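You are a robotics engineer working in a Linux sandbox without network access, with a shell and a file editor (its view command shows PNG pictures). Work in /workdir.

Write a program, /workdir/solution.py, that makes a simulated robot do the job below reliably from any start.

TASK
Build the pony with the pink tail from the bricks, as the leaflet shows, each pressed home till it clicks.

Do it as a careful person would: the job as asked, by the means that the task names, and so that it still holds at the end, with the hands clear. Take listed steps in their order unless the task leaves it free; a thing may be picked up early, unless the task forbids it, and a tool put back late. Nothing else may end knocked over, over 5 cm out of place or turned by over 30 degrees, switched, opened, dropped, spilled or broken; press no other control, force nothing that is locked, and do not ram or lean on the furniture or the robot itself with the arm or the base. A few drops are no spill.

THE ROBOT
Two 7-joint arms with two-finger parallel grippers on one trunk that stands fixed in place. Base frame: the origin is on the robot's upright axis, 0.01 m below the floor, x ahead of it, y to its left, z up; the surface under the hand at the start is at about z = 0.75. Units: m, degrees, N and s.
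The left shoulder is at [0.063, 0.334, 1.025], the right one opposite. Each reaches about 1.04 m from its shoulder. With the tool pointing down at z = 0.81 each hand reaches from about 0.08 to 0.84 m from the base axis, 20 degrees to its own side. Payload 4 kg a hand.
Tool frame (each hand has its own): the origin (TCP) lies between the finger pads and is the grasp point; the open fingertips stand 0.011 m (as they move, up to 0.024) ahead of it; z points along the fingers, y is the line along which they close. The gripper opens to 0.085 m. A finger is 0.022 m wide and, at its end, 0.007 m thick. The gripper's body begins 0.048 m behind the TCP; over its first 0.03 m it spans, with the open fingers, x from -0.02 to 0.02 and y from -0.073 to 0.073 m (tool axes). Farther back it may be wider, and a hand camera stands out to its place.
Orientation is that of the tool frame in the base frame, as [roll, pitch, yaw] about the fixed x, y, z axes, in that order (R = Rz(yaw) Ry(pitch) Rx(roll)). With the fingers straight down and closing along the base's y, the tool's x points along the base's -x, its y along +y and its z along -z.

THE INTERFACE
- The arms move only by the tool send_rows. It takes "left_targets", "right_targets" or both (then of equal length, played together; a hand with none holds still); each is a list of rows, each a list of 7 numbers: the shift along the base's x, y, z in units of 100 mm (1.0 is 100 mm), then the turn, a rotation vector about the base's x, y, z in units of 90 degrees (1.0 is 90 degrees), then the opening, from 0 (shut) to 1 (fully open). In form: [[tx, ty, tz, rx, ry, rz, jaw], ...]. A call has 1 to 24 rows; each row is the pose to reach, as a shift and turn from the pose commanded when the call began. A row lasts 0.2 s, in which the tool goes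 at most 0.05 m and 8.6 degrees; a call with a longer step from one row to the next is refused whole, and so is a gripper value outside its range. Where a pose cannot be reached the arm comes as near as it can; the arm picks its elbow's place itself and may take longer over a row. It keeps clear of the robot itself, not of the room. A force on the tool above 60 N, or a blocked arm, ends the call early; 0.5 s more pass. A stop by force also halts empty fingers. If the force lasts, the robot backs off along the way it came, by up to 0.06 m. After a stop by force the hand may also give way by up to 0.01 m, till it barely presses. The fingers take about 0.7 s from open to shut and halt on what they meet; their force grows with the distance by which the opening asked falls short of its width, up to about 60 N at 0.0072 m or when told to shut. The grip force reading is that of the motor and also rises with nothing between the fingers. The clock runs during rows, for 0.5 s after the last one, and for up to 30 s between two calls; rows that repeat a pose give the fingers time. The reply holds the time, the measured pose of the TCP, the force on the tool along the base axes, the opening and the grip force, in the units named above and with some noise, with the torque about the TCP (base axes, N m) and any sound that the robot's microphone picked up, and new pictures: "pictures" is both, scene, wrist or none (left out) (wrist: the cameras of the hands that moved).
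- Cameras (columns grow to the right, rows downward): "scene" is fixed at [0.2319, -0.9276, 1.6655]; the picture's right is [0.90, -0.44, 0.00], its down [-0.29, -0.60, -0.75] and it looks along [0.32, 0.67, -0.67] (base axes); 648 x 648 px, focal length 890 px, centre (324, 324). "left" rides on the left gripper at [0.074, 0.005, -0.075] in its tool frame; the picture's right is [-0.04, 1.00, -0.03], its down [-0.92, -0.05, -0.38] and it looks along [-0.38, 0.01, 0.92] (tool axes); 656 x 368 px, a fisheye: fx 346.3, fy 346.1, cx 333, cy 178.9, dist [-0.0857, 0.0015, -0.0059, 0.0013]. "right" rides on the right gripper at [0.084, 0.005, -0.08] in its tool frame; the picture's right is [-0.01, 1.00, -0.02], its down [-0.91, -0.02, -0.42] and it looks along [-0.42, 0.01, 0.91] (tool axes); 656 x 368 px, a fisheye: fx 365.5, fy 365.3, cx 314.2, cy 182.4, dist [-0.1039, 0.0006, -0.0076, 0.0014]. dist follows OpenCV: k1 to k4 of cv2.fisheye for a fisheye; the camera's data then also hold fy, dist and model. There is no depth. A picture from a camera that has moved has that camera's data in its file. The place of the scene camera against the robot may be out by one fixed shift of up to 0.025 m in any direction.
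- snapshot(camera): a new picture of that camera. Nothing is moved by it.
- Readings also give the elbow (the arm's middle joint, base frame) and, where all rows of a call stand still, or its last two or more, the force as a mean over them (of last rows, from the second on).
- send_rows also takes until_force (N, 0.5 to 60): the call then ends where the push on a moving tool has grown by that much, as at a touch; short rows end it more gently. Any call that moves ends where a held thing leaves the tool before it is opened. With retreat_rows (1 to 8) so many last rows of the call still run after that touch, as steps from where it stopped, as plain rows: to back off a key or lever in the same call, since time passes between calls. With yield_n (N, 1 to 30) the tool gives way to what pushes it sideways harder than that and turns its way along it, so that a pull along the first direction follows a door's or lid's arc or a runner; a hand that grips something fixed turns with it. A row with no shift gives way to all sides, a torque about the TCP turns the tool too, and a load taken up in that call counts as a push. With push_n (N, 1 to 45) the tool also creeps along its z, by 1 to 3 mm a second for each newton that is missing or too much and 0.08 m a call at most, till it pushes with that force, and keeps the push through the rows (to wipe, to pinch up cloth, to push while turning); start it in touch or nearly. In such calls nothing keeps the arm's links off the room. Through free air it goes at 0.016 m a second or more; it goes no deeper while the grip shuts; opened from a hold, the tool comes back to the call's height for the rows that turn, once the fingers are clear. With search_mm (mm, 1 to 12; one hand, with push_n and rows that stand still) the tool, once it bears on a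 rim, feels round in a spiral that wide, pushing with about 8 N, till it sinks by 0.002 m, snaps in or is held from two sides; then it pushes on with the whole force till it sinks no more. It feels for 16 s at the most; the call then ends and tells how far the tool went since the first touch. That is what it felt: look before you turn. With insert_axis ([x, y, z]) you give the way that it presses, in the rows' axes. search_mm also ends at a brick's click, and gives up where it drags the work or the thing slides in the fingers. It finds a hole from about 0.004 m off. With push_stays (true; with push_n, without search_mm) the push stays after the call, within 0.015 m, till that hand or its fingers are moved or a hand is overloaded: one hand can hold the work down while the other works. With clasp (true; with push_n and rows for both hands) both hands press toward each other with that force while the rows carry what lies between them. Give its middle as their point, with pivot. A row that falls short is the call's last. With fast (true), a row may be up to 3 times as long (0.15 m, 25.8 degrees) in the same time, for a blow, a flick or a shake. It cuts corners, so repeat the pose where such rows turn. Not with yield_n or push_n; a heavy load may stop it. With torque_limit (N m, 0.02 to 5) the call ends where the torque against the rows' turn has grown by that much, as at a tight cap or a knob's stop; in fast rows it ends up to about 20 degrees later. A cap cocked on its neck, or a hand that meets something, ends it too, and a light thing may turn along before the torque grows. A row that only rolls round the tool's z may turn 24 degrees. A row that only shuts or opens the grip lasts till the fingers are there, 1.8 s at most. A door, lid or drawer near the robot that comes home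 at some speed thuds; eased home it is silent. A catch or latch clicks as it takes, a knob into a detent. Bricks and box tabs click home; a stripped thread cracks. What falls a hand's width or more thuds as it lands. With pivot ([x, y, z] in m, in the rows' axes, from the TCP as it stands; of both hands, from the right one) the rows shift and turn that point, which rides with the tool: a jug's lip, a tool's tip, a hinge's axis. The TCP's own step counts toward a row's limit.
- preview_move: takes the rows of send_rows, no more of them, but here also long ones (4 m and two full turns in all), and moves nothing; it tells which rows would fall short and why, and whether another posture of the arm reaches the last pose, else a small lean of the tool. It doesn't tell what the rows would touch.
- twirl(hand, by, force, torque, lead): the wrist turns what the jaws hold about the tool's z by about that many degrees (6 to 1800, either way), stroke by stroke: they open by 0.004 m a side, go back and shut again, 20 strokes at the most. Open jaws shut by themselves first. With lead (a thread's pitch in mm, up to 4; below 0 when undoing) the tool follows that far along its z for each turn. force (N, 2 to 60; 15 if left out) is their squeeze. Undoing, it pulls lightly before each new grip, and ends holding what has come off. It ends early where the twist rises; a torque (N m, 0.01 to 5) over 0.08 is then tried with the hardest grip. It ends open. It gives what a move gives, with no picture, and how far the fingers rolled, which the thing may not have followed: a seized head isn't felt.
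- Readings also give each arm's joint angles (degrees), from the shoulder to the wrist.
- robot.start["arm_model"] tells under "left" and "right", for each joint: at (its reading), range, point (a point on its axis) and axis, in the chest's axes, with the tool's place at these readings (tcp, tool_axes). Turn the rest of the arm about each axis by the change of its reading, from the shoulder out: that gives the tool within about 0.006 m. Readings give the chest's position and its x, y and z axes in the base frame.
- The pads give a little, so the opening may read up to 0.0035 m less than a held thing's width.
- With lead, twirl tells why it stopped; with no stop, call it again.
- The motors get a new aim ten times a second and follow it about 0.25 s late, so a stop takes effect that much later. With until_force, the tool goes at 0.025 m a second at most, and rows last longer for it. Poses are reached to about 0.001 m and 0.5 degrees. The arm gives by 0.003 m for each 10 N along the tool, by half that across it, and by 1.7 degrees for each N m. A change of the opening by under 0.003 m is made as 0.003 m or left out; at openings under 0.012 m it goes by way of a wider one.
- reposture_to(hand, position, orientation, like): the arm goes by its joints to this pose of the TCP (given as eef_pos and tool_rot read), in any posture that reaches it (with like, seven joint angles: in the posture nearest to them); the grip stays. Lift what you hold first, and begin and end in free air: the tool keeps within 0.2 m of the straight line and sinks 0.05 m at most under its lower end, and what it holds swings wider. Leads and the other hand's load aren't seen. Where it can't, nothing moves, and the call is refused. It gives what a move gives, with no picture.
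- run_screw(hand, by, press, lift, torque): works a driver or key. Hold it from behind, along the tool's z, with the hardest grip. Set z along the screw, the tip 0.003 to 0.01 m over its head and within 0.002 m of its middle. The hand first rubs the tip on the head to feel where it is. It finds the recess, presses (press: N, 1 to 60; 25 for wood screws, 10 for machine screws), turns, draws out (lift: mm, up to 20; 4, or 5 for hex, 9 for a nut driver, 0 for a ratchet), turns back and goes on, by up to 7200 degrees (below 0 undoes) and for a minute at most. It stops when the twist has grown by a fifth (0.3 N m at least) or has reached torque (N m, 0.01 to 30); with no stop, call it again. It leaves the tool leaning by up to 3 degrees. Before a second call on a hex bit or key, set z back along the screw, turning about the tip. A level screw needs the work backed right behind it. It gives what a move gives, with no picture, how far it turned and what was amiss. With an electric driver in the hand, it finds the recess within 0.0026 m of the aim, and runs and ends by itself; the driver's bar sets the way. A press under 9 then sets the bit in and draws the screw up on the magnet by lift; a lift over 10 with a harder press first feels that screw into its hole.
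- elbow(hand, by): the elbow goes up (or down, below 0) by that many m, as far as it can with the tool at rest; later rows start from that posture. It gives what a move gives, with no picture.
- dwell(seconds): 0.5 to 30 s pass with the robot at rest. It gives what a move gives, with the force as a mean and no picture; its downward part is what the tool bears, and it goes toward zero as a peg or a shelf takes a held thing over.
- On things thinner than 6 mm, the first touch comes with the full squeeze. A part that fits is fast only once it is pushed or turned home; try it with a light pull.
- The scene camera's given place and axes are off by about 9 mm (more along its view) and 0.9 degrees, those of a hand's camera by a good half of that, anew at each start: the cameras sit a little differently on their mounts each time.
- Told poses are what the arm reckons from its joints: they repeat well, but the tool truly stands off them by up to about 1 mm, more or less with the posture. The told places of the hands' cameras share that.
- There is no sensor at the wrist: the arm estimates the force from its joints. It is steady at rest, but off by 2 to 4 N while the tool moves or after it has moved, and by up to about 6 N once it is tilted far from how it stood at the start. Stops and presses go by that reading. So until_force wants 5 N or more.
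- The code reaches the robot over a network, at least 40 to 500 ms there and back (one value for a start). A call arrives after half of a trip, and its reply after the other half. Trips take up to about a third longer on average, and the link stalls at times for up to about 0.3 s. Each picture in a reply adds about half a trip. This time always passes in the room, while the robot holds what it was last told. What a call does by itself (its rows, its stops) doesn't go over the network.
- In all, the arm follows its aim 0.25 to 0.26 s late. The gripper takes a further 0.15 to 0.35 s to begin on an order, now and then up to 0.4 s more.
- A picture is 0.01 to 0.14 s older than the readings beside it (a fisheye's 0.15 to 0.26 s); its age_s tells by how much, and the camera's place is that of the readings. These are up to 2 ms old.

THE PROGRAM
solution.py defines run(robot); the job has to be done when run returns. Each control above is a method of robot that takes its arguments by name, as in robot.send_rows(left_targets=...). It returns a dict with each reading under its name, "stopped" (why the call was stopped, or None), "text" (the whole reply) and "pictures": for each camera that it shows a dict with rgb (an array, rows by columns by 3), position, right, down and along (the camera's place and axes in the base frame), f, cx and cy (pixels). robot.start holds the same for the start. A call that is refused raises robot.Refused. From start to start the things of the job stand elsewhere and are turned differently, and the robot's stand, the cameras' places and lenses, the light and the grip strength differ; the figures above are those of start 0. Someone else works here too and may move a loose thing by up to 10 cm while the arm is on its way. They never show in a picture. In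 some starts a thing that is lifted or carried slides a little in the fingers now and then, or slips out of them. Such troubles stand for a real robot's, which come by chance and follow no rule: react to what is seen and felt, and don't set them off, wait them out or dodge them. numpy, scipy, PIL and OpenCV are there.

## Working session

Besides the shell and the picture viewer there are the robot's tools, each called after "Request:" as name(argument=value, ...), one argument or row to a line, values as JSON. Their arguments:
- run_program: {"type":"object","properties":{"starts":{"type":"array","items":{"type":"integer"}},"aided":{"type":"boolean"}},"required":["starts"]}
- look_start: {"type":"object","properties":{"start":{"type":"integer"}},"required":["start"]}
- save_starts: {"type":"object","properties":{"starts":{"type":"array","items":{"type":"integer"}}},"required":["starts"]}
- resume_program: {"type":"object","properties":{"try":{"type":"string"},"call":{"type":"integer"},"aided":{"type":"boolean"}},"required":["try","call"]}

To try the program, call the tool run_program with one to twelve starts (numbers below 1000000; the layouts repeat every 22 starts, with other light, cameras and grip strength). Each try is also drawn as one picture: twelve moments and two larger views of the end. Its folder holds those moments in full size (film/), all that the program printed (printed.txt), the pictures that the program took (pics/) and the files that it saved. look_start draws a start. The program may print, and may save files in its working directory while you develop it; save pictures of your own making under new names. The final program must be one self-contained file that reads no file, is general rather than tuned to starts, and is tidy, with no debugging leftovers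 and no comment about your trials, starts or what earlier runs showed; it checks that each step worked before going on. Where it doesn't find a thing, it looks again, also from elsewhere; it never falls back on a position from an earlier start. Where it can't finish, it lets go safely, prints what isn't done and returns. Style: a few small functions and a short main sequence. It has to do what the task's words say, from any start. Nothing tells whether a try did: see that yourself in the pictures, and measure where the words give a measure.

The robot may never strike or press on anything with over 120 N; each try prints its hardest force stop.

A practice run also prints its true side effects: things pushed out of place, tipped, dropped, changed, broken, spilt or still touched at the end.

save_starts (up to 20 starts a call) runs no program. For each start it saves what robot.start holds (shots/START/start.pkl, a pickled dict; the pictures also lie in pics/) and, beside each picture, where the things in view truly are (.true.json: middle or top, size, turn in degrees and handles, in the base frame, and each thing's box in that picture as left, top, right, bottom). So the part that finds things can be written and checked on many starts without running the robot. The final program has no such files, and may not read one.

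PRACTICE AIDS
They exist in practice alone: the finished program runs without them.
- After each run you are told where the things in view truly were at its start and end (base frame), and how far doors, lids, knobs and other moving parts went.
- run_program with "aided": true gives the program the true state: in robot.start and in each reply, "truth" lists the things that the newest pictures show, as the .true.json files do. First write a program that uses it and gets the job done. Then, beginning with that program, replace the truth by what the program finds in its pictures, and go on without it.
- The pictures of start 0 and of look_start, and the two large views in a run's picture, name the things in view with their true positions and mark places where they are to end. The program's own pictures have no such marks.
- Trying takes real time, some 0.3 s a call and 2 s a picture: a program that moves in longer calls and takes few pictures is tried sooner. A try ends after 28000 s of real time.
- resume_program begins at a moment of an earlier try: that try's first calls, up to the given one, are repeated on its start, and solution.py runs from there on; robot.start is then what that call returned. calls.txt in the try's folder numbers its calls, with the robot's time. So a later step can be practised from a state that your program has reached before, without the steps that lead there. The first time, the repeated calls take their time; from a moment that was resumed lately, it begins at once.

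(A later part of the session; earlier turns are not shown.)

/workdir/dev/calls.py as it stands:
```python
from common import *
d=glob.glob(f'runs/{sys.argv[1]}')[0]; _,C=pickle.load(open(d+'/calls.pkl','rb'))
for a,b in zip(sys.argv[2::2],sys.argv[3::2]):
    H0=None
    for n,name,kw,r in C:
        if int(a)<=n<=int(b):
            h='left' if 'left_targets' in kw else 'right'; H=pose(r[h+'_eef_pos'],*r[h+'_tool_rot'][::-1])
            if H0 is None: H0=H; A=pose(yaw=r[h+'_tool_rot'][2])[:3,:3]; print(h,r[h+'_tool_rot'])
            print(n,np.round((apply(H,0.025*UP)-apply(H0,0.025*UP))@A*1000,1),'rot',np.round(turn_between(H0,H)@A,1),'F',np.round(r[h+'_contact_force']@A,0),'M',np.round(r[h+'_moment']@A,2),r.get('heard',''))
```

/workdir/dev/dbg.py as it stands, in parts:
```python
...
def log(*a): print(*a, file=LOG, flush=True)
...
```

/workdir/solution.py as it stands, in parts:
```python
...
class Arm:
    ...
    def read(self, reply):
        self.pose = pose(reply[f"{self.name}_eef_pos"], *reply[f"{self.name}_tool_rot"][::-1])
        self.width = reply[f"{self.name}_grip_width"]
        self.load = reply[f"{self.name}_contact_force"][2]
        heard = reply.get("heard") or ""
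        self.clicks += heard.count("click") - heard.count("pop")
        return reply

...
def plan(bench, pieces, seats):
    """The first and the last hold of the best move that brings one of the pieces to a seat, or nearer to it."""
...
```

```bash
cd /workdir && cat dev/p3.py
```

```text
# ---------------------------------------------------------------- what is where

class Bench:
    """The arms, and what they have seen of the table."""

    def __init__(self, robot):
        self.arms = [Arm(robot, "left"), Arm(robot, "right")]
        self.base = pose([0.68, 0, 0.745], -90)  # a first guess, till it is seen
        self.built = []  # poses in the base plate's frame
        self.loose = []
        self.vacated = []
        self.leaflet = np.empty((0, 3))

    @property
    def table(self):
        return self.base[2, 3]

    def model(self):
        return [Piece("green", BASE, self.base)] + [piece.at(self.base @ piece.place) for piece in self.built]

    def obstacles(self, without=None):
        """Points on the leaflet and on the pieces, and over the other things to the right of them all."""
        edge = min((spot[1] for spot in self.vacated + [piece.middle for piece in self.loose]), default=-1) - 0.085
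        others = lattice([0.5, edge - 0.1, self.table + 0.04], [1.0, edge, self.table + 0.12], 0.03)
        pieces = [piece.points for piece in self.model() + self.loose if piece is not without]
        return np.vstack([self.leaflet, others, *pieces])

    def floor(self, piece, without):
        """The height of what the piece lies on."""
        points = self.obstacles(without) - piece.foot
        under = points[(norm(points[:, :2], axis=1) < 0.02) & (points[:, 2] < 0.006)]
        return (under + piece.foot)[:, 2].max(initial=self.table)

    def stands(self, piece):
        return piece.place[2, 2] > 0.9995 and abs(piece.place[2, 3] - self.table) < 0.002

    def missing(self):
        kinds = list(KIT)
        for piece in self.built + self.loose + [arm.held for arm in self.arms if arm.held]:
            kinds.remove(piece.kind)
        return kinds


def travel(bench, arm, goal):
    """Sends the other arm home, then takes this hand to the goal by a short way that leaves room."""
    for other in bench.arms:
        if other is not arm and distance(other.pose, other.home) > 0.02 and goal is not arm.home:
            send_home(bench, other)
    obstacles = bench.obstacles()

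    def cost(way):
        path = arm.path(way, 0.02)
        gaps = np.array([room(hand, max(arm.opening, arm.width), obstacles) for hand in path])
        if arm.held:
            gaps = np.minimum(gaps, [arm.held.at(hand @ arm.held.place).gap(obstacles).min() for hand in path])
        return len(path) + np.sum((np.maximum(0.03 - gaps, 0) / 0.008) ** 4)

    def raised(hand, level, farthest):
        return arm.within_reach(shifted(hand, [min(0, farthest - hand[0, 3]), 0, max(0, level - hand[2, 3])]))

    arm.move(*min(([raised(arm.aim, bench.table + height, farthest), raised(goal, bench.table + height, farthest), goal]
                   for height in (0.11, 0.17, 0.23, 0.28) for farthest in (1.0, 0.7)), key=cost))


def send_home(bench, arm):
    with suppress(Trouble):
        travel(bench, arm, arm.home)
    arm.go_home()


def view_from(bench, arm, goal):
    travel(bench, arm, arm.within_reach(goal))
    return arm.look()


def see_base(bench, arm, view, guess, play=ON_TABLE):
    """Updates the base plate's pose if the view shows it near the guess."""
    view.hide(arm.bodies() + [apply(guess, piece.points) for piece in bench.built])
    place = fit_base(view, guess, play)
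    view.hide([])
    if place is not None:
        bench.base = pose([*place[:2, 3], bench.table if play is ON_TABLE else place[2, 3]], yaw_of(place))
    return place


def spot_base(bench, arm, view, play):
    """Like see_base, wherever the view has the base plate."""
    for guess in base_guesses(view, bench.table):
        yaw = yaw_of(bench.base) + wrap(yaw_of(guess) - yaw_of(bench.base), 180)
        middle = view.on_level(view.project(guess[:3, 3]), bench.table) if play is ON_TABLE else guess[:3, 3]
        place = see_base(bench, arm, view, pose(middle, yaw), play)
        if place is not None:
            return place
    return see_base(bench, arm, view, bench.base) if bench.built else None


def find_base(bench, arm, play=ON_TABLE):
    for ahead, aside in [(-0.06, 0), (0, 0.1), (0, -0.1), (-0.14, 0.08), (-0.14, -0.08), (0.03, 0)]:
        view = view_from(bench, arm, tool(bench.base[:3, 3] + [ahead, aside, 0.24], 0, 24))
        if spot_base(bench, arm, view, play) is not None:
            return
    raise Trouble("the base plate wasn't found")


def calibrate(bench, arm):
    """Finds how the hand's camera truly sits, by looking at the base plate from several sides."""
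    sightings = []
    find_base(bench, arm, ANYHOW)
    for heading, tilt, away in 3 * [(-90, 40, 0.19), (-45, 55, 0.21), (-35, 15, 0.17), (0, 30, 0.24), (20, 50, 0.2)]:
        view = view_from(bench, arm, arm.aimed_at(bench.base[:3, 3], heading * arm.side, tilt, away))
        place = spot_base(bench, arm, view, ANYHOW)
        if place is None:
            find_base(bench, arm, ANYHOW)
            continue
        sightings.append((view.told, place))
        if len(sightings) >= 5:
            mount, base, misfit = solve_mount(sightings[-5:])
            if misfit < 0.002:
                arm.mount, bench.base = mount, base
                return base[2, 3]
    raise Trouble(f"the {arm.name} camera's pictures of the base plate don't agree")


def look_over_table(bench):
    spots = [(x, y) for y in (0.3, 0.1, -0.1, -0.3) for x in (0.52, 0.64, 0.76)[::1 if y in (0.3, -0.1) else -1]]
    return [view_from(bench, bench.arms[y < 0], tool([x, y, bench.table + 0.21], 0, 24 if x < 0.75 else 32))
            for x, y in spots]


def look_around(bench, spot):
    middle = np.clip([spot[0] - 0.04, spot[1]], [0.52, -0.4], [0.76, 0.4])
    return [view_from(bench, bench.arms[int(spot[1] < 0)], tool([x, y, bench.table + 0.21], 0, 24 if x < 0.75 else 32))
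            for x, y in middle + [(-0.05, 0.06), (0.04, 0.06), (0.04, -0.06), (-0.05, -0.06)]]


def take_stock(bench, views, effort):
    """Forgets the loose pieces that the views don't bear out, and looks for the missing ones."""
    bench.loose = [piece for piece in bench.loose if not (seen := best_sighting(views, piece)) or likeness(*seen) > 0.45]
    if bench.missing():
        bench.loose += find_pieces(views, bench.missing(), bench.model() + bench.loose, effort)


def read_leaflet(bench):
    """Notes where the leaflet stands, and returns the colours that it gives for PEG_PLACES."""
    arm, found = bench.arms[1], []
    for ahead, aside in [(-0.02, -0.12), (-0.08, -0.22), (-0.02, 0), (-0.12, -0.05), (0.02, -0.25)]:
        view = view_from(bench, arm, tool(bench.base[:3, 3] + [ahead, aside, 0.21], 0, 55))
        found += panels(view, bench.table)
        if found:
            break
    else:
        raise Trouble("the leaflet's picture from above wasn't found")
    bench.leaflet = leaflet_points(found[0][1])
    for heading in (-8, 8):
        found += panels(view_from(bench, arm, arm.aimed_at(found[0][1].mean(axis=0), heading, 58, 0.24)), bench.table)
    bench.leaflet = leaflet_points(max(found, key=lambda panel: panel[0])[1])
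    return peg_colours(found)


def get_ready(bench):
    """Finds the base plate, the leaflet and the pieces; returns the steps as pieces on the base plate."""
    for arm in bench.arms:
        arm.go_home()
    bench.base[2, 3] = np.mean([calibrate(bench, arm) for arm in bench.arms])
    parts = PONY + [(colour, PEG, *place) for colour, place in zip(read_leaflet(bench), PEG_PLACES)]
    take_stock(bench, look_over_table(bench), UPRIGHT)
    return [Piece(colour, shape, pose([(col - 4.5) * PITCH, (row - 2.5) * PITCH, (level + 1) * PLATE]))
            for colour, shape, col, row, level in parts]


# ---------------------------------------------------------------- planning a move

def free_spots(bench, without=None):
    """Roomy places on the table among those where the pieces lay."""
    points = bench.obstacles(without)[:, :2]
    spots = bench.vacated + ([without.middle] if without else [])
    spots = spots + [(a + b) / 2 for a, b in combinations(spots + [piece.middle for piece in bench.loose], 2)]
    chosen = []
    for spot in sorted(spots, key=lambda spot: abs(spot[0] - 0.6) + 0.3 * abs(spot[1])):
        if norm(points - spot[:2], axis=1).min() > 0.055 and all(norm((spot - other)[:2]) > 0.1 for other in chosen):
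            chosen.append(np.array([*spot[:2], bench.table]))
    return chosen[:4]


def neighbours(bench, step):
    """The built pieces that the step's piece has to slide down along, from tail to head."""
    beside = [piece for piece in bench.built if piece.gap(step.middle) < step.shape.half[0] + 0.002
              and piece.place[2, 3] + piece.shape.height > step.place[2, 3] + 0.001]
    return sorted(beside, key=lambda piece: piece.middle[0])


def seat_holds(bench, step):
    seat = step.at(bench.base @ step.place)
    return holds(bench.arms, seat, grips(step.shape, True), bench.obstacles(), 0.008, bool(neighbours(bench, step)))


def first_holds(bench, piece, without):
    """The holds for taking a piece that stands, or for tipping one that has fallen over."""
    if piece.place[2, 2] < 0.6:
        choices = tipping_grips(piece, bench.floor(piece, without))
    else:
        choices = grips(piece.shape) if bench.stands(piece) else []
    return holds(bench.arms, piece, choices, bench.obstacles(without))


def table_holds(bench, arm, held, width, tilt, without=None):
    """The holds that bring a piece, given in the tool frame, down on a free spot with the hand at that tilt."""
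    hand, obstacles = tool([0, 0, 0], 0, tilt), bench.obstacles(without)
    piece, grip = held.at(hand @ held.place), [("down", inv(held.place), width, 0)]
    lift = max(0, piece.foot[2] - apply(hand, [[-PAD, 0, fingertip(width)], [PAD, 0, fingertip(width)]])[:, 2].min())
    return [hold for spot, yaw in product(free_spots(bench, without), range(0, 360, 30))
            for hold in holds([arm], piece.set_on(spot + lift * UP, yaw), grip, obstacles).values()]


def detours(bench, first, seats):
    """Cost, first hold and last hold of the moves that put the piece down in a handier pose."""
    tilt = sum(TIPPING_LEANS) - tilt_of(first.hand) if first.kind == "tip" else tilt_of(first.hand)
    for last in table_holds(bench, first.arm, first.piece.at(inv(first.grip)), first.width, tilt, first.piece):
        nexts = first_holds(bench, last.piece, first.piece)
        rest = [cheapest_move(nexts, seats)[0]] + [hold.cost for hold in nexts.values() if hold.kind == "tip"]
        yield first.cost + last.cost + 3 + min(*rest, 10 if first.kind == "tip" else 30), first, last


def plan(bench, pieces, seats):
    """The first and the last hold of the best move that brings one of the pieces to a seat, or nearer to it."""
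    starts = [first_holds(bench, piece, piece) for piece in pieces]
    moves = [cheapest_move(options, seats) for options in starts]
    if all(move[0] > 12 for move in moves):
        for piece, options in zip(pieces, starts):
            options |= holds(bench.arms, piece, pinches(piece, bench.floor(piece, piece)), bench.obstacles(piece))
            for arm in bench.arms:
                first = cheapest(hold for hold in options.values() if hold.arm is arm)
                moves += detours(bench, first, seats) if first else []
    return min(moves, key=lambda move: move[0])[1:]


# ---------------------------------------------------------------- handling a piece

def withdraw(hold):
    arm = hold.arm
    arm.move(shifted(arm.aim, 0.01 * UP), shifted(arm.aim, hold.back), step=0.01)


def look_closely(bench, piece, view):
    """The piece's exact pose, if it lies as it was thought to."""
    guesses = [piece.set_on(piece.foot, turn).place for turn in (0, -7, 7)]
    piece = piece.at(fit(view, piece.shape, guesses, 0.008))
    rival = max((fit_at(view, piece.at(turn), piece.foot) for turn in rests(piece.shape)), key=lambda p: merit(view, p))
    if merit(view, rival) > max(merit(view, piece), 0) + 0.01 and norm(turn_between(piece.place, rival.place)) > 10:
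        bench.loose.append(rival)
        raise Trouble(f"the {piece} lies differently")
    if support(view, piece.shape, piece.place) < (0.5 if bench.stands(piece) else 0.25):
        raise Trouble(f"the {piece} is no longer where it was")
    return piece.place


def pick_up(bench, hold):
    arm, piece = hold.arm, hold.piece
    arm.opening = hold.width + 0.014
    travel(bench, arm, hold.hover)
    bench.loose.remove(piece)
    hand = look_closely(bench, piece, arm.look()) @ hold.grip
    arm.move(shifted(hand, 0.6 * hold.back))
    arm.move(hand, step=0.005, until_force=12)
    arm.set_opening(0)
    if arm.width < 0.004 or abs(arm.width - hold.width) > (0.025 if hold.kind == "pinch" else 0.003):
        arm.set_opening(hold.width + 0.014)
        raise Trouble(f"the fingers missed the {piece}")
    arm.held = piece.at(inv(hold.grip))
    bench.vacated.append(piece.middle)
    withdraw(hold)


def let_go(hold, spare):
    hold.arm.held = None
    hold.arm.set_opening(hold.arm.width + spare)
    withdraw(hold)


def put_down(bench, hold):
    travel(bench, hold.arm, hold.hover)
    hold.arm.send(hold.arm.path([shifted(hold.hand, 0.01 * UP), hold.hand], 0.005), until_force=10)
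    let_go(hold, 0.014)
    if bench.stands(hold.piece):
        bench.loose.append(hold.piece)


def put_finger_on(bench, piece):
    """Sets the shut fingertips on top of a piece of the model."""
    obstacles = bench.obstacles()
    hold = cheapest(holds(bench.arms, piece, touches(piece.shape), obstacles[piece.gap(obstacles) > 0.005], 0).values())
    if not hold:
        raise Trouble(f"no finger gets at the {piece}")
    hold.arm.opening, hold.arm.clicks = 0, 0
    travel(bench, hold.arm, hold.hover)
    before = bench.base
    if see_base(bench, hold.arm, hold.arm.look(), before) is None:
        raise Trouble("the base plate is no longer where it was")
    hold.arm.move(bench.base @ inv(before) @ hold.hand, step=0.005, until_force=10)
    return hold


def draw_base_near(bench):
    """Draws the base plate toward the robot by its near studs, so that the head's far side turns to the right arm."""
    along = np.clip(round((yaw_of(bench.base) + 115) / 6), -4, 4) * PITCH
    hold = put_finger_on(bench, Piece("green", FLAT, bench.base @ pose([along, -2 * PITCH, 0])))
    pull = -0.03 * bench.base[:3, 1]
    hold.arm.send(hold.arm.path([shifted(hold.arm.aim, part * pull - 0.006 * UP) for part in (0, 1)], 0.003))
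    withdraw(hold)
    bench.base = shifted(bench.base, pull / 2)
    find_base(bench, hold.arm)


def see_held(arm, view):
    """Updates the held piece's pose in the fingers."""
    shape = arm.held.shape
    play = (0.01, 0.003, 0.001, 0.003, 0.01, 0.1 if shape is ROUND else 0.01)
    place = refine(view, shape, search(view, shape, [arm.pose @ arm.held.place], 0.008)[0], play, arm.heading(arm.pose))
    if support(view, shape, place) < 0.3:
        raise Trouble(f"the {arm.held} sits badly in the fingers")
    arm.held = arm.held.at(inv(arm.pose) @ place)


def seated_hand(bench, arm, step):
    """Looks at the held piece and the base plate; returns the hand's pose with the piece home."""
    view = arm.look()
    see_held(arm, view)
    if see_base(bench, arm, view, bench.base) is None:
        raise Trouble("the base plate is no longer where it was")
    seat, now = bench.base @ step.place, arm.pose @ arm.held.place
    turn = yaw_of(now) - yaw_of(seat)
    return seat @ pose(yaw=turn - wrap(turn, step.shape.period or 1e-6)) @ inv(arm.held.place)


def press_home(bench, step, hold):
    """Lowers the piece clear of its neighbours and presses; if it only stands on the studs, tries a little aside."""
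    arm, beside = hold.arm, neighbours(bench, step)
    aside = 0.002 * bench.base[:3, :3] @ unit((step.middle - beside[-1].middle) * [1, 1, 0]) if beside else 0
    low = (0.017 if len(beside) > 1 else 0.0075) * UP
    force = {PEG: 14, BEAM: 33}.get(step.shape, 26)
    travel(bench, arm, hold.hover)
    hand = seated_hand(bench, arm, step)
    way = shifted(hand, aside + hold.back)
    for count in range(18):
        arm.move(way, shifted(hand, aside + low + 0.001 * UP), step=0.005, until_force=10)
        nudge = pose(yaw=45 + 137.5 * count)[:3, 0] * 0.0006 * np.sqrt(count)
        hand, arm.clicks = shifted(seated_hand(bench, arm, step), nudge - 0.15 * aside), 0
        arm.send(arm.path([shifted(hand, low - 0.001 * UP), shifted(hand, 0.001 * UP)], 0.002))
        sunk = arm.press(force, force / 2)
        if arm.clicks > 0 or (sunk > 0.0005 and step.shape is not PEG):
            bench.built.append(step)
            let_go(hold, 0.009)
            return arm.clicks > 0
        if sunk > 0.002:
            break
        way = shifted(arm.aim, 0.004 * UP)
    raise Trouble(f"the {step} doesn't go onto its studs")


def press_with_finger(bench, step):
    """For a piece that slid in the fingers before it clicked."""
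    for _ in range(2):
        hold = put_finger_on(bench, step.at(bench.base @ step.place))
        arm = hold.arm
        proud = (arm.pose - hold.hand)[2, 3] - arm.press(42)
        withdraw(hold)
        if arm.clicks > 0:
            return
    if abs(proud) > 0.0025:
        bench.built.remove(step)
        if proud > 0:
            bench.loose.append(step.at(shifted(bench.base @ step.place, proud * UP)))
        raise Trouble(f"the {step} isn't on its studs")
    print(f"The {step} is down, but no click was heard.")


# ---------------------------------------------------------------- the job

def advance(bench, step):
    """Does the next thing that brings the step's piece toward its seat; strays on the model are cleared first."""
    strays = [piece for piece in bench.loose if any(part.gap(piece.points).min() < 0.008 for part in bench.model())]
    pieces = strays[:1] or [piece for piece in bench.loose if piece.kind == step.kind]
    if not pieces:
        raise Trouble(f"no {step} was found")
    seats = {} if strays else seat_holds(bench, step)
    first, last = plan(bench, pieces, seats)
    awkward = not first or (not strays and all(hold.cost > 9 for hold in seats.values()))
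    if awkward and bench.base[0, 3] > 0.6:
        return draw_base_near(bench)
    if not first:
        raise Trouble(f"no hand gets at the {pieces[0]}")
    pick_up(bench, first)
    if last.kind == "down":
        put_down(bench, last)
    elif not press_home(bench, step, last):
        press_with_finger(bench, step)
    if first.kind == "tip":
        send_home(bench, first.arm)


def back_off(bench):
    """Draws the working hand back, sets down what it holds and sends it home; returns where it let go."""
    arm = max(bench.arms, key=lambda arm: distance(arm.pose, arm.home))
    spot, tilt = apply(arm.pose, 0.03 * UP), tilt_of(arm.aim)
    if not arm.held and arm.width > arm.opening + 0.004:
        arm.set_opening(min(arm.width + 0.009, FULL_OPENING))
    arm.send(arm.path([arm.within_reach(shifted(arm.aim, 0.03 * UP - 0.02 * arm.aim[:3, 2]))], 0.01))
    if arm.held:
        find_base(bench, arm)
        hold = cheapest(table_holds(bench, arm, arm.held, arm.width, tilt))
        if not hold:
            raise Trouble(f"there is no room to put the {arm.held} down")
        put_down(bench, hold)
        spot = hold.piece.middle
    send_home(bench, arm)
    return spot


def recover(bench):
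    """Backs off and looks again, first where the hand was and then, if a piece is missing, everywhere."""
    spot = back_off(bench)
    find_base(bench, bench.arms[int(spot[1] < 0)])
    views = look_around(bench, spot)
    take_stock(bench, views, FALLEN)
    if bench.missing():
        take_stock(bench, views + look_around(bench, bench.base[:3, 3]) + look_over_table(bench), ANYWHERE)


def add(bench, step):
    upset = False
    for _ in range(16):
        try:
            if upset or step.kind in bench.missing():
                recover(bench)
            advance(bench, step)
            upset = False
        except Trouble as trouble:
            print(f"Trying again: {trouble}.")
            upset = True
        if step in bench.built:
            return
    raise Trouble(f"the {step} couldn't be put on")


def run(robot):
    bench = Bench(robot)
    try:
        for step in get_ready(bench):
            add(bench, step)
    except Trouble as trouble:
        print(f"The pony isn't finished: {trouble}. {len(KIT) - len(bench.built)} pieces are not on.")
    with suppress(Trouble):
        back_off(bench)
```

```bash
cd /workdir && cat dev/dbg.py; echo ------; cat dev/mkexp.py; echo -----; cat dev/e4.py; echo ----; cat dev/e2.py; echo ----; cat dev/summ.py; echo ---; cat dev/t_plan.py; ls runs
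```

```text
# ---------------------------------------------------------------- DEV ONLY
import pickle, traceback, time
LOG = open('log.txt', 'w'); PICS = []; CALLS = []; LAST = {}
def log(*a): print(*a, file=LOG, flush=True)
def mm(v, n=1): return np.round(np.array(v) * 1000, n).tolist()
def eul(m): return np.round(Rotation.from_matrix(m[:3, :3]).as_euler('xyz', degrees=True), 1).tolist()
class Spy:
    def __init__(s, r): s.r = r; s.start = r.start; s.Refused = r.Refused; s.n = 0
    def __getattr__(s, name):
        def call(**kw):
            r = getattr(s.r, name)(**kw); s.n += 1; LAST['n'] = s.n
            h = kw.get('hand') or ('left' if 'left_targets' in kw else 'right')
            if h + '_eef_pos' not in r: return r
            o = {k: v for k, v in kw.items() if k in ('until_force', 'push_n', 'pictures')}
            log(f"   #{s.n} t{r['clock']} {name[:4]} {h[0]} {o} p{mm(r[h+'_eef_pos'])} F{r[h+'_contact_force']} w{r[h+'_grip_width']} j{[round(j) for j in r[h+'_joint angles']]} ez{r[h+'_elbow'][2]:.2f}", 'HEARD ' + r['heard'] if r.get('heard') else '', 'STOP ' + r['stopped'][:110] if r['stopped'] else {k: str(v)[:130] for k, v in r.items() if not k.startswith(('left', 'right', 'chest', 'stop')) and k not in ('text', 'pictures', 'truth', 'clock', 'heard')} or '')
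            CALLS.append((s.n, name, kw, {k: v for k, v in r.items() if k not in ('pictures', 'text', 'truth')}))
            for p in (r.get('pictures') or {}).values():
                PICS.append(dict({k: v for k, v in p.items() if k != 'rgb'}, n=s.n, hand=h, tcp=pose(r[h+'_eef_pos'], *r[h+'_tool_rot'][::-1]), width=r[h+'_grip_width'], truth=r.get('truth')))
            return r
        return call
def spy(name, before=None, after=None):
    f = globals()[name]
    def g(*a, **k):
        c = before(*a, **k) if before else None
        r = f(*a, **k)
        if after: after(r, c, *a, **k)
        return r
    globals()[name] = g
def note(*a): PICS[-1].setdefault('fits', []).append(a)
def hs(h): return f"{h.arm.name} {h.kind if isinstance(h.kind, str) else ''} az{h.arm.heading(h.hand):.0f} tilt{tilt_of(h.hand):.0f} reach{norm(h.arm.to_wrist(h.hand)):.3f} cost{h.cost:.1f} at{mm(h.piece.foot,0)} up{h.piece.place[2,2]:.2f}"
spy('plan', lambda *a: time.time(), lambda r, c, b, *a: log('PLAN', len(b.built), r[0].piece, '|', hs(r[0]), '->', hs(r[1]), 'REGRASP' if r[1].kind == 'down' else 'final', round(time.time() - c), 's'))
spy('solve_mount', after=lambda r, c, s: log('MOUNT', mm(r[0][:3, 3]), mm(r[1][:3, 3]), round(yaw_of(r[1]), 1), mm(r[2])))
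spy('peg_colours', after=lambda r, c, f: log('PEGS', ''.join(c[0] for c in r), len(f)))
spy('find_pieces', lambda *a: time.time(), lambda r, c, v, w, k, e: log('FIND effort', e, len(v), 'views', round(time.time() - c), 's', len(r), 'of', len(w), [f"{p} {mm(p.foot, 0)} {p.place[2, :3].round(1)} {likeness(*best_sighting(v, p)):.2f}" for p in r] if e else ''))
def _held(r, c, arm, view, *a):
    w = arm.held.at(arm.pose @ arm.held.place); note(w.shape.name, w.place, view.pose)
    log('  held', mm(arm.held.place[:3, 3]), 'change', mm((arm.held.place - c)[:3, 3]), np.round(turn_between(c, arm.held.place), 1), 'like %.2f' % likeness(view, w))
spy('see_held', lambda arm, *a: arm.held.place, _held)
def _base(r, c, view, guess, play):
    note(BASE.name, guess if r is None else r, view.pose)
    log('  base', 'NONE sup %.2f' % support(view, BASE, refine(view, BASE, guess)) if r is None else f"{mm(r[:3, 3])} {yaw_of(r):.2f} change {mm((r - guess)[:3, 3])} sup {support(view, BASE, r):.2f}", 'seen %.2f' % view.shows(apply(guess, body_points(BASE))).mean())
spy('fit_base', after=_base)
spy('seated_hand', after=lambda r, c, *a: log('  seat', *mm(r[:3, 3])))
spy('put_finger_on', after=lambda r, c, b, p: log('FINGER', p, hs(r)))
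_press = Arm.press
def press(s, *f):
    log('  press'); r = _press(s, *f); log('  pressed'); return r
Arm.press = press
_look = Arm.look
def look(s):
    v = _look(s); PICS[-1]['mount'] = s.mount; return v
Arm.look = look
_init = Trouble.__init__
Trouble.__init__ = lambda s, *a: (log('TROUBLE', *a), _init(s, *a))[1]
_run = run
def run(robot):
    t = time.time()
    try: _run(Spy(robot))
    except BaseException: log('CRASH', traceback.format_exc())
    log('END', round(time.time() - t), 's', len(PICS), 'pics')
    pickle.dump((robot.start.get('arm_model'), CALLS), open('calls.pkl', 'wb'))
    pickle.dump(PICS, open('meta.pkl', 'wb'))
------
# mkexp.py RUN CALL NBUILT expfile : solution.py = dev build + state at that call + experiment
from common import *
run,n,k,ef=sys.argv[1],int(sys.argv[2]),int(sys.argv[3]),sys.argv[4]
d=glob.glob(f'runs/{run}')[0]; M=[p for p in pickle.load(open(d+'/meta.pkl','rb')) if p['n']<=n]
base=[f[1] for p in M for f in p.get('fits',[]) if f[0]=='base plate'][-1]
held=[inv(p['tcp'])@f[1] for p in M for f in p.get('fits',[]) if f[0]!='base plate'][-1:]
pegs=[l.split()[1] for l in open(d+'/log.txt') if l.startswith('PEGS')][0]
corners=[f for p in load(run)[12:17] for f in panels(View(p,p['mount']),base[2,3])][-1][1]
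import re
vac=[(np.array(eval(x))/1000).tolist() for x in re.findall(r'PLAN .*?at(\[.*?\])',open(d+'/log.txt').read().split(f'#{n} ')[0])]
s=open('dev/sol.py').read()+f'''
MOUNTS={ {h:m.tolist() for h,m in mounts(M).items()} }
BASE0=pose({base[:3,3].tolist()},{yaw_of(base)})
HELD0=np.array({[h.tolist() for h in held]})
NAMES=dict(r='red',y='yellow',b='blue')
STEPS=[Piece(c,s,pose([(col-4.5)*PITCH,(row-2.5)*PITCH,(lv+1)*PLATE])) for c,s,col,row,lv in PONY+[(NAMES[c],PEG,*p) for c,p in zip("{pegs}",PEG_PLACES)]]
def restore(robot):
    b=Bench(robot); b.base=BASE0; b.built=STEPS[:{k}]; b.leaflet=leaflet_points(np.array({corners.tolist()})); b.vacated=list(np.array({vac}))
    for a in b.arms: a.mount=np.array(MOUNTS[a.name])
    return b
'''+open(ef).read()+open('dev/dbg.py').read()
open('solution.py','w').write(s)
-----
def run(robot):
    b=restore(robot)
    for st in STEPS[len(b.built):]: add(b,st)
    back_off(b)
----
def run(robot):
    b=restore(robot); survey(b); rng=np.random.default_rng(int(b.base[0,3]*1e5))
    todo=sorted(b.loose,key=lambda p:p.middle[1])
    for p in todo:
        H=holds(b.arms,p,grips(p.shape,True),b.obstacles(p))
        if not H or p.middle[0]>0.82: continue
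        h=min(H.values(),key=lambda h:h.cost); arm=h.arm
        try:
            pick_up(b,p,h)
            at=p.middle+[0.04*(p.middle[0]<0.56),0,rng.uniform(0.09,0.14)]
            arm.move(arm.within_reach(tool(at,arm.heading(arm.aim),np.degrees(np.arccos(-arm.aim[2,2]))+rng.uniform(20,40))@pose(roll=rng.uniform(-20,20))))
            arm.held=None; arm.set_opening(0.06)
        except Trouble as t: print(t); arm.held=None
    b.scenery=lattice([0.4,-0.5,b.table],[0.9,0.5,b.table+0.03],0.03)
    survey(b)
    for y in (0.25,0.1,-0.1,-0.25): survey(b,np.array([0.68,y,b.table]))
----
# summ.py RUNGLOB : one line per run: per step pecks/click force/finger/troubles
import sys,re,glob
for f in sorted(glob.glob(f'/workdir/runs/{sys.argv[1]}/log.txt')):
    o=f.split('/')[-2]+':'; n=0; pr=False; last=None
    for l in open(f):
        if l.startswith('PLAN'):
            k=l.split()[1]; o+=(f' {k}' if k!=last else '+')+('R' if 'REGRASP' in l else ':'); last=k
        elif l.startswith('PEGS'): o+=' '+l.split()[1]
        elif l.startswith(('TROUBLE','CRASH')): o+=f' <#{n} '+' '.join(l.split()[2:])[:44]+'>'
        elif l.startswith('FINGER'): o+='D' if 'green' in l else 'F'
        elif l.startswith('END'): o+=' '+l.strip()
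        elif l.strip()=='press': o+='.'
        elif l.startswith('  held'):
            m=re.search(r'change (\[.*?\]) \[(.*?)\] like (\S+)',l); c=eval(m[1]); r=[float(x) for x in m[2].split()]
            if max(map(abs,c))>1.5 or max(map(abs,r[:2]))>2: o+=f'(#{n} slide {c} {r} {m[3]})'
        elif l.startswith('   #'):
            n=int(l.split()[0][1:]); F=eval(re.search(r' F(\[.*?\])',l)[1]); h=re.search(r'HEARD ([a-z, ]*)',l)
            if h: o+=f"{F[2]:.0f}"+h[1].strip().replace('click','*')
    print(o)
---
from common import *
from multiprocessing import Pool
class R: start=pickle.load(open('shots/0/start.pkl','rb'))
L=pickle.load(open('data/layouts.pkl','rb')); FALL=float(sys.argv[1])
def job(s):
    base,P,corners,cols=L[s]; b=Bench(R); b.base=base; t0=time.time(); rng=np.random.default_rng(s)
    b.loose=[Piece(c,SH[n],p).set_on([*p[:2,3],b.table]) for c,n,p in P]; b.leaflet=leaflet_points(corners); o=[]
    for i,(c,sh,col,row,lev) in enumerate(PONY+[(c,PEG,*p) for c,p in zip(cols,PEG_PLACES)]):
        st=Piece(c,sh,pose([(col - 4.5) * PITCH, (row - 2.5) * PITCH, (lev + 1) * PLATE])); w=''
        mine=[p for p in b.loose if p.kind==st.kind]
        if not mine: b.built.append(st); continue
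        if rng.random()<FALL:
            p=mine[0]; b.loose.remove(p); b.vacated.append(p.middle); k=rng.integers(1,len(rests(sh)))
            while True:
                at=p.middle+(b.base[:3,3]-p.middle)*rng.random()+rng.normal(0,0.04,3); q=p.at(rests(sh)[k]).set_on([*at[:2],b.table],rng.uniform(0,360))
                if q.gap(b.obstacles()).min()>0.001 and at[0]>0.49 and norm((b.leaflet-at)[:,:2],axis=1).min()>0.02: break
            b.loose.append(q); mine=[q]; w=f'<{sh.name[:3]}{k}>'
        for _ in range(9):
            seats=seat_holds(b,st)
            if all(h.cost>9 for h in seats.values()):
                w+='D'; b.base=b.base@pose([0,-0.012,0],-10); continue
            try: f,l=plan(b,mine,seats)
            except Trouble: w+='FAIL'+str([(p.middle[:2].round(2).tolist(),round(yaw_of(p.place))) for p in mine]); break
            b.loose.remove(f.piece); mine.remove(f.piece); b.vacated.append(f.piece.middle); fin=l.kind!='down'
            w+=f"{f.arm.name[0]}{f.kind[0].upper() if isinstance(f.kind,str) else ''}{tilt_of(f.hand):.0f}"+(f":{f.cost+l.cost:.0f}" if fin else '>')
            if fin: break
            q=l.piece
            if q.place[2,2]>0.6: q=q.at(pose(yaw=yaw_of(q.place)))
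            q=q.set_on([*l.piece.middle[:2],b.table]); b.loose.append(q); mine.append(q)
        else: w+='LOOP'
        b.built.append(st)
        if ('<' in w if FALL else ('P' in w or 'FAIL' in w or w.count('>')>1 or ('>' in w and sh is not SLOPE) or f.cost+l.cost>12)): o.append(f'{i}:{w}')
    return f'{s} {time.time()-t0:.0f}s '+' '.join(o)
if __name__=='__main__': print('\n'.join(Pool(2).map(job,sorted(L))))
003_start4
004_start4
005_start4
006_start4
007_start0
007_start10
007_start12
007_start13
007_start15
007_start18
007_start19
007_start2
007_start33
007_start5
007_start7
007_start8
008_start33
009_start0
009_start2
010_start0
010_start2
011_start0
011_start10
011_start2
012_start0
013_start0
014_start0
015_start0
016_start1
016_start12
016_start13
016_start3
016_start5
016_start6
016_start8
016_start9
017_start3
018_start13
019_start13
020_start11
020_start14
020_start16
020_start17
020_start20
020_start21
020_start22
020_start23
020_start24
020_start25
020_start26
020_start27
021_start14
```

```bash
cd /workdir && dev/mk.sh && python - <<'E'
import re
s=open('dev/t_plan.py').read()
s=s.replace("""            try: f,l=plan(b,mine,seats)
            except Trouble: w+=""","""            f,l=plan(b,mine,seats)
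            if not f: w+=""")
open('dev/t_plan.py','w').write(s)
s=open('dev/dbg.py').read()
s=s.replace("lambda r, c, b, *a: log('PLAN', len(b.built), r[0].piece","lambda r, c, b, *a: log('NOPLAN') if not r[0] else log('PLAN', len(b.built), r[0].piece")
open('dev/dbg.py','w').write(s)
E
cat dev/t_det.py; (python dev/t_plan.py 0.3 > /tmp/tp.txt 2>&1; python dev/t_det.py > /tmp/td.txt 2>&1) > /dev/null 2>&1 &
python dev/mkexp.py 020_start22 71 0 dev/e4.py && sed -i 's/for st in STEPS\[len(b.built):\]: add(b,st)/take_stock(b, look_over_table(b), UPRIGHT)\n    for st in STEPS[:4]: add(b,st)/' solution.py && grep -n -A6 'def run(robot)' solution.py | head -40; python dev/calls.py 020_start22 62 73
```

```text
1420 solution.py
from common import *
from multiprocessing import Pool
PEGS=pickle.load(open('data/pegs.pkl','rb'))
def job(s):
    P,T=pickle.load(open(f'data/{s}.pkl','rb')); t0=time.time()
    V=[View(p,CAL[s,p['hand']][0]) for p in P if p['tag']=='survey']; B=CAL[s,'right'][1]
    F=find_pieces(V,KIT,[Piece('green',BASE,B)],UPRIGHT); o=f'{s} {time.time()-t0:.0f}s '; ok=[]
    for t in [Piece(*kind(t),tpose(t)) for t in T[1:]]+[Piece(c,PEG,p) for c,p in PEGS[s]]:
        m=[f for f in F if f.kind==t.kind and norm(f.middle-t.middle)<0.005 and f.place[2,2]>0.9 and abs(wrap(yaw_of(f.place)-yaw_of(t.place),f.shape.period or 1))<6]
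        ok+=m
        if not m: o+=f'\n   MISSING {t} {t.middle.round(2)}'
    for f in F:
        if f not in ok: o+=f'\n   WRONG {f} {f.middle.round(2)} {f.place[2,:3].round(1)}'
    return o
if __name__=='__main__':
    cv2.setNumThreads(1)
    print(' '.join(Pool(2).map(job,[s for s in STARTS if s not in(5,7)])))
1348:def run(robot):
1349-    bench = Bench(robot)
1350-    try:
1351-        for step in get_ready(bench):
1352-            add(bench, step)
1353-    except Trouble as trouble:
1354-        print(f"The pony isn't finished: {trouble}. {len(KIT) - len(bench.built)} pieces are not on.")
--
1367:def run(robot):
1368-    b=restore(robot)
1369-    take_stock(b, look_over_table(b), UPRIGHT)
1370-    for st in STEPS[:4]: add(b,st)
1371-    back_off(b)
1372-
1373-
--
1429:def run(robot):
1430-    t = time.time()
1431-    try: _run(Spy(robot))
1432-    except BaseException: log('CRASH', traceback.format_exc())
1433-    log('END', round(time.time() - t), 's', len(PICS), 'pics')
1434-    pickle.dump((robot.start.get('arm_model'), CALLS), open('calls.pkl', 'wb'))
1435-    pickle.dump(PICS, open('meta.pkl', 'wb'))
right [-179.8, -23.9, 0.0]
62 [0. 0. 0.] rot [0. 0. 0.] F [ 0.  1. -0.] M [-0.15 -0.16 -0.04] 
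63 [ -20.4 -150.4   39.2] rot [-0.2  1.8 -0.3] F [-0.  2. -2.] M [-0.11 -0.1  -0.1 ] 
64 [ -20.5 -150.2   39.1] rot [-0.3  1.8 -0.3] F [-1.  1. -2.] M [ 0.   -0.19 -0.09] 
65 [   1.9  141.8 -112. ] rot [ -7.4  -8.2 -83.8] F [2. 2. 2.] M [ 0.25  0.19 -0.14] 
66 [   1.9  141.8 -112. ] rot [ -7.4  -8.2 -83.8] F [2. 2. 2.] M [ 0.25  0.2  -0.15] 
67 [   4.9  125.3 -137.5] rot [ -7.4  -8.3 -84.2] F [-0.  2.  2.] M [ 0.12 -0.04  0.02] 
68 [   7.4  103.5 -175.7] rot [ -7.4  -8.4 -84.2] F [2. 2. 2.] M [ 0.12  0.3  -0.04] 
69 [   6.7  103.8 -176. ] rot [ -7.9  -8.1 -84.1] F [1. 2. 3.] M [ 0.13  0.19 -0.01] 
70 [   2.6  139.8 -112. ] rot [ -7.8  -8.  -84.2] F [ 1. -1.  0.] M [0.35 0.37 0.09] 
71 [116.9 216.5 -97.1] rot [ -2.6  -9.5 -25. ] F [ 1. -1.  2.] M [0.42 0.39 0.04] 
72 [107.3 221.7 -50.6] rot [ -2.6  -9.5 -25. ] F [1. 0. 0.] M [0.35 0.39 0.03] 
73 [ 92.5 171.5  30.2] rot [-0.3 -0.   0.2] F [1. 1. 2.] M [ 0.23  0.24 -0.12] 
```

Request:
resume_program(
  try="020_start22",
  call=71,
  aided=true,
)

```text
start 22: the program ran to its end; ended at 3012 s after 1285 calls; force stops 0; side effects: pony is still touched; picture: runs/022_start22/film.png
truly, at the start (base frame, m): green base plate middle [0.673, -0.129, 0.755], turned -108.0 degrees; purple two-by-two brick middle [0.603, 0.186, 0.762], turned 122.0 degrees; purple two-by-two brick middle [0.729, 0.243, 0.762], turned 70.0 degrees; pink round brick middle [0.536, -0.188, 0.762], turned 96.0 degrees; white two-by-two brick middle [0.687, -0.253, 0.762], turned -85.0 degrees; white two-by-two brick middle [0.523, 0.147, 0.762], turned -86.0 degrees; pink round brick middle [0.71, 0.042, 0.762], turned 78.0 degrees; white two-by-six brick middle [0.661, 0.125, 0.762], turned 79.0 degrees; pink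 two-by-two sloped brick middle [0.607, -0.391, 0.762], turned -87.0 degrees; white two-by-two sloped brick middle [0.531, -0.288, 0.762], turned -75.0 degrees; teal two-by-two building plate middle [0.714, 0.099, 0.755], turned 55.0 degrees; white two-by-two brick middle [0.513, -0.387, 0.762], turned 64.0 degrees; yellow two-by-two building tile middle [0.658, 0.029, 0.753], turned -78.0 degrees; white two-by-two brick middle [0.835, 0.226, 0.762], turned 91.0 degrees; white two-by-three brick middle [0.534, 0.088, 0.762], turned 175.0 degrees; pink two-by-two sloped brick middle [0.669, 0.227, 0.762], turned -98.0 degrees
truly, at the end (base frame, m): green base plate middle [0.683, -0.132, 0.755], turned -108.0 degrees; purple two-by-two brick middle [0.686, -0.12, 0.778], turned 161.0 degrees; purple two-by-two brick middle [0.729, 0.243, 0.762], turned 70.0 degrees; pink round brick middle [0.553, -0.151, 0.762], turned 59.0 degrees; white two-by-two brick middle [0.687, -0.253, 0.762], turned -85.0 degrees; white two-by-two brick middle [0.523, 0.147, 0.762], turned -86.0 degrees; pink round brick middle [0.696, -0.08, 0.771], turned 71.0 degrees; white two-by-six brick middle [0.661, 0.125, 0.762], turned 79.0 degrees; pink two-by-two sloped brick middle [0.607, -0.391, 0.762], turned -87.0 degrees; white two-by-two sloped brick middle [0.531, -0.288, 0.762], turned -75.0 degrees; teal two-by-two building plate middle [0.714, 0.099, 0.755], turned 55.0 degrees; white two-by-two brick middle [0.513, -0.387, 0.762], turned 64.0 degrees; yellow two-by-two building tile middle [0.658, 0.029, 0.753], turned -78.0 degrees; white two-by-two brick middle [0.835, 0.226, 0.762], turned 91.0 degrees; white two-by-three brick middle [0.534, 0.088, 0.762], turned 175.0 degrees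; pink two-by-two sloped brick middle [0.669, 0.227, 0.762], turned -98.0 degrees
Trying again: the pink round brick isn't on its studs.
Trying again: the left hand didn't get to its goal.
The pink round brick is down, but no click was heard.
Trying again: the base plate is no longer where it was.
Trying again: the base plate is no longer where it was.
Trying again: the base plate is no longer where it was.
Trying again: the base plate is no longer where it was.
Trying again: the base plate is no longer where it was.
Trying again: the base plate is no longer where it was.
Trying again: the base plate is no longer where it was.
Trying again: the base plate is no longer where it was.
Trying again: the base plate is no longer where it was.
Trying again: the base plate is no longer where it was.
Trying again: the base plate is no longer where it was.
Trying again: the base plate is no longer where it was.
Trying again: the base plate is no longer where it was.
Trying again: the base plate is no longer where it was.
Trying again: the base plate is no longer where it was.
Trying again: the base plate is no longer where it was.
```

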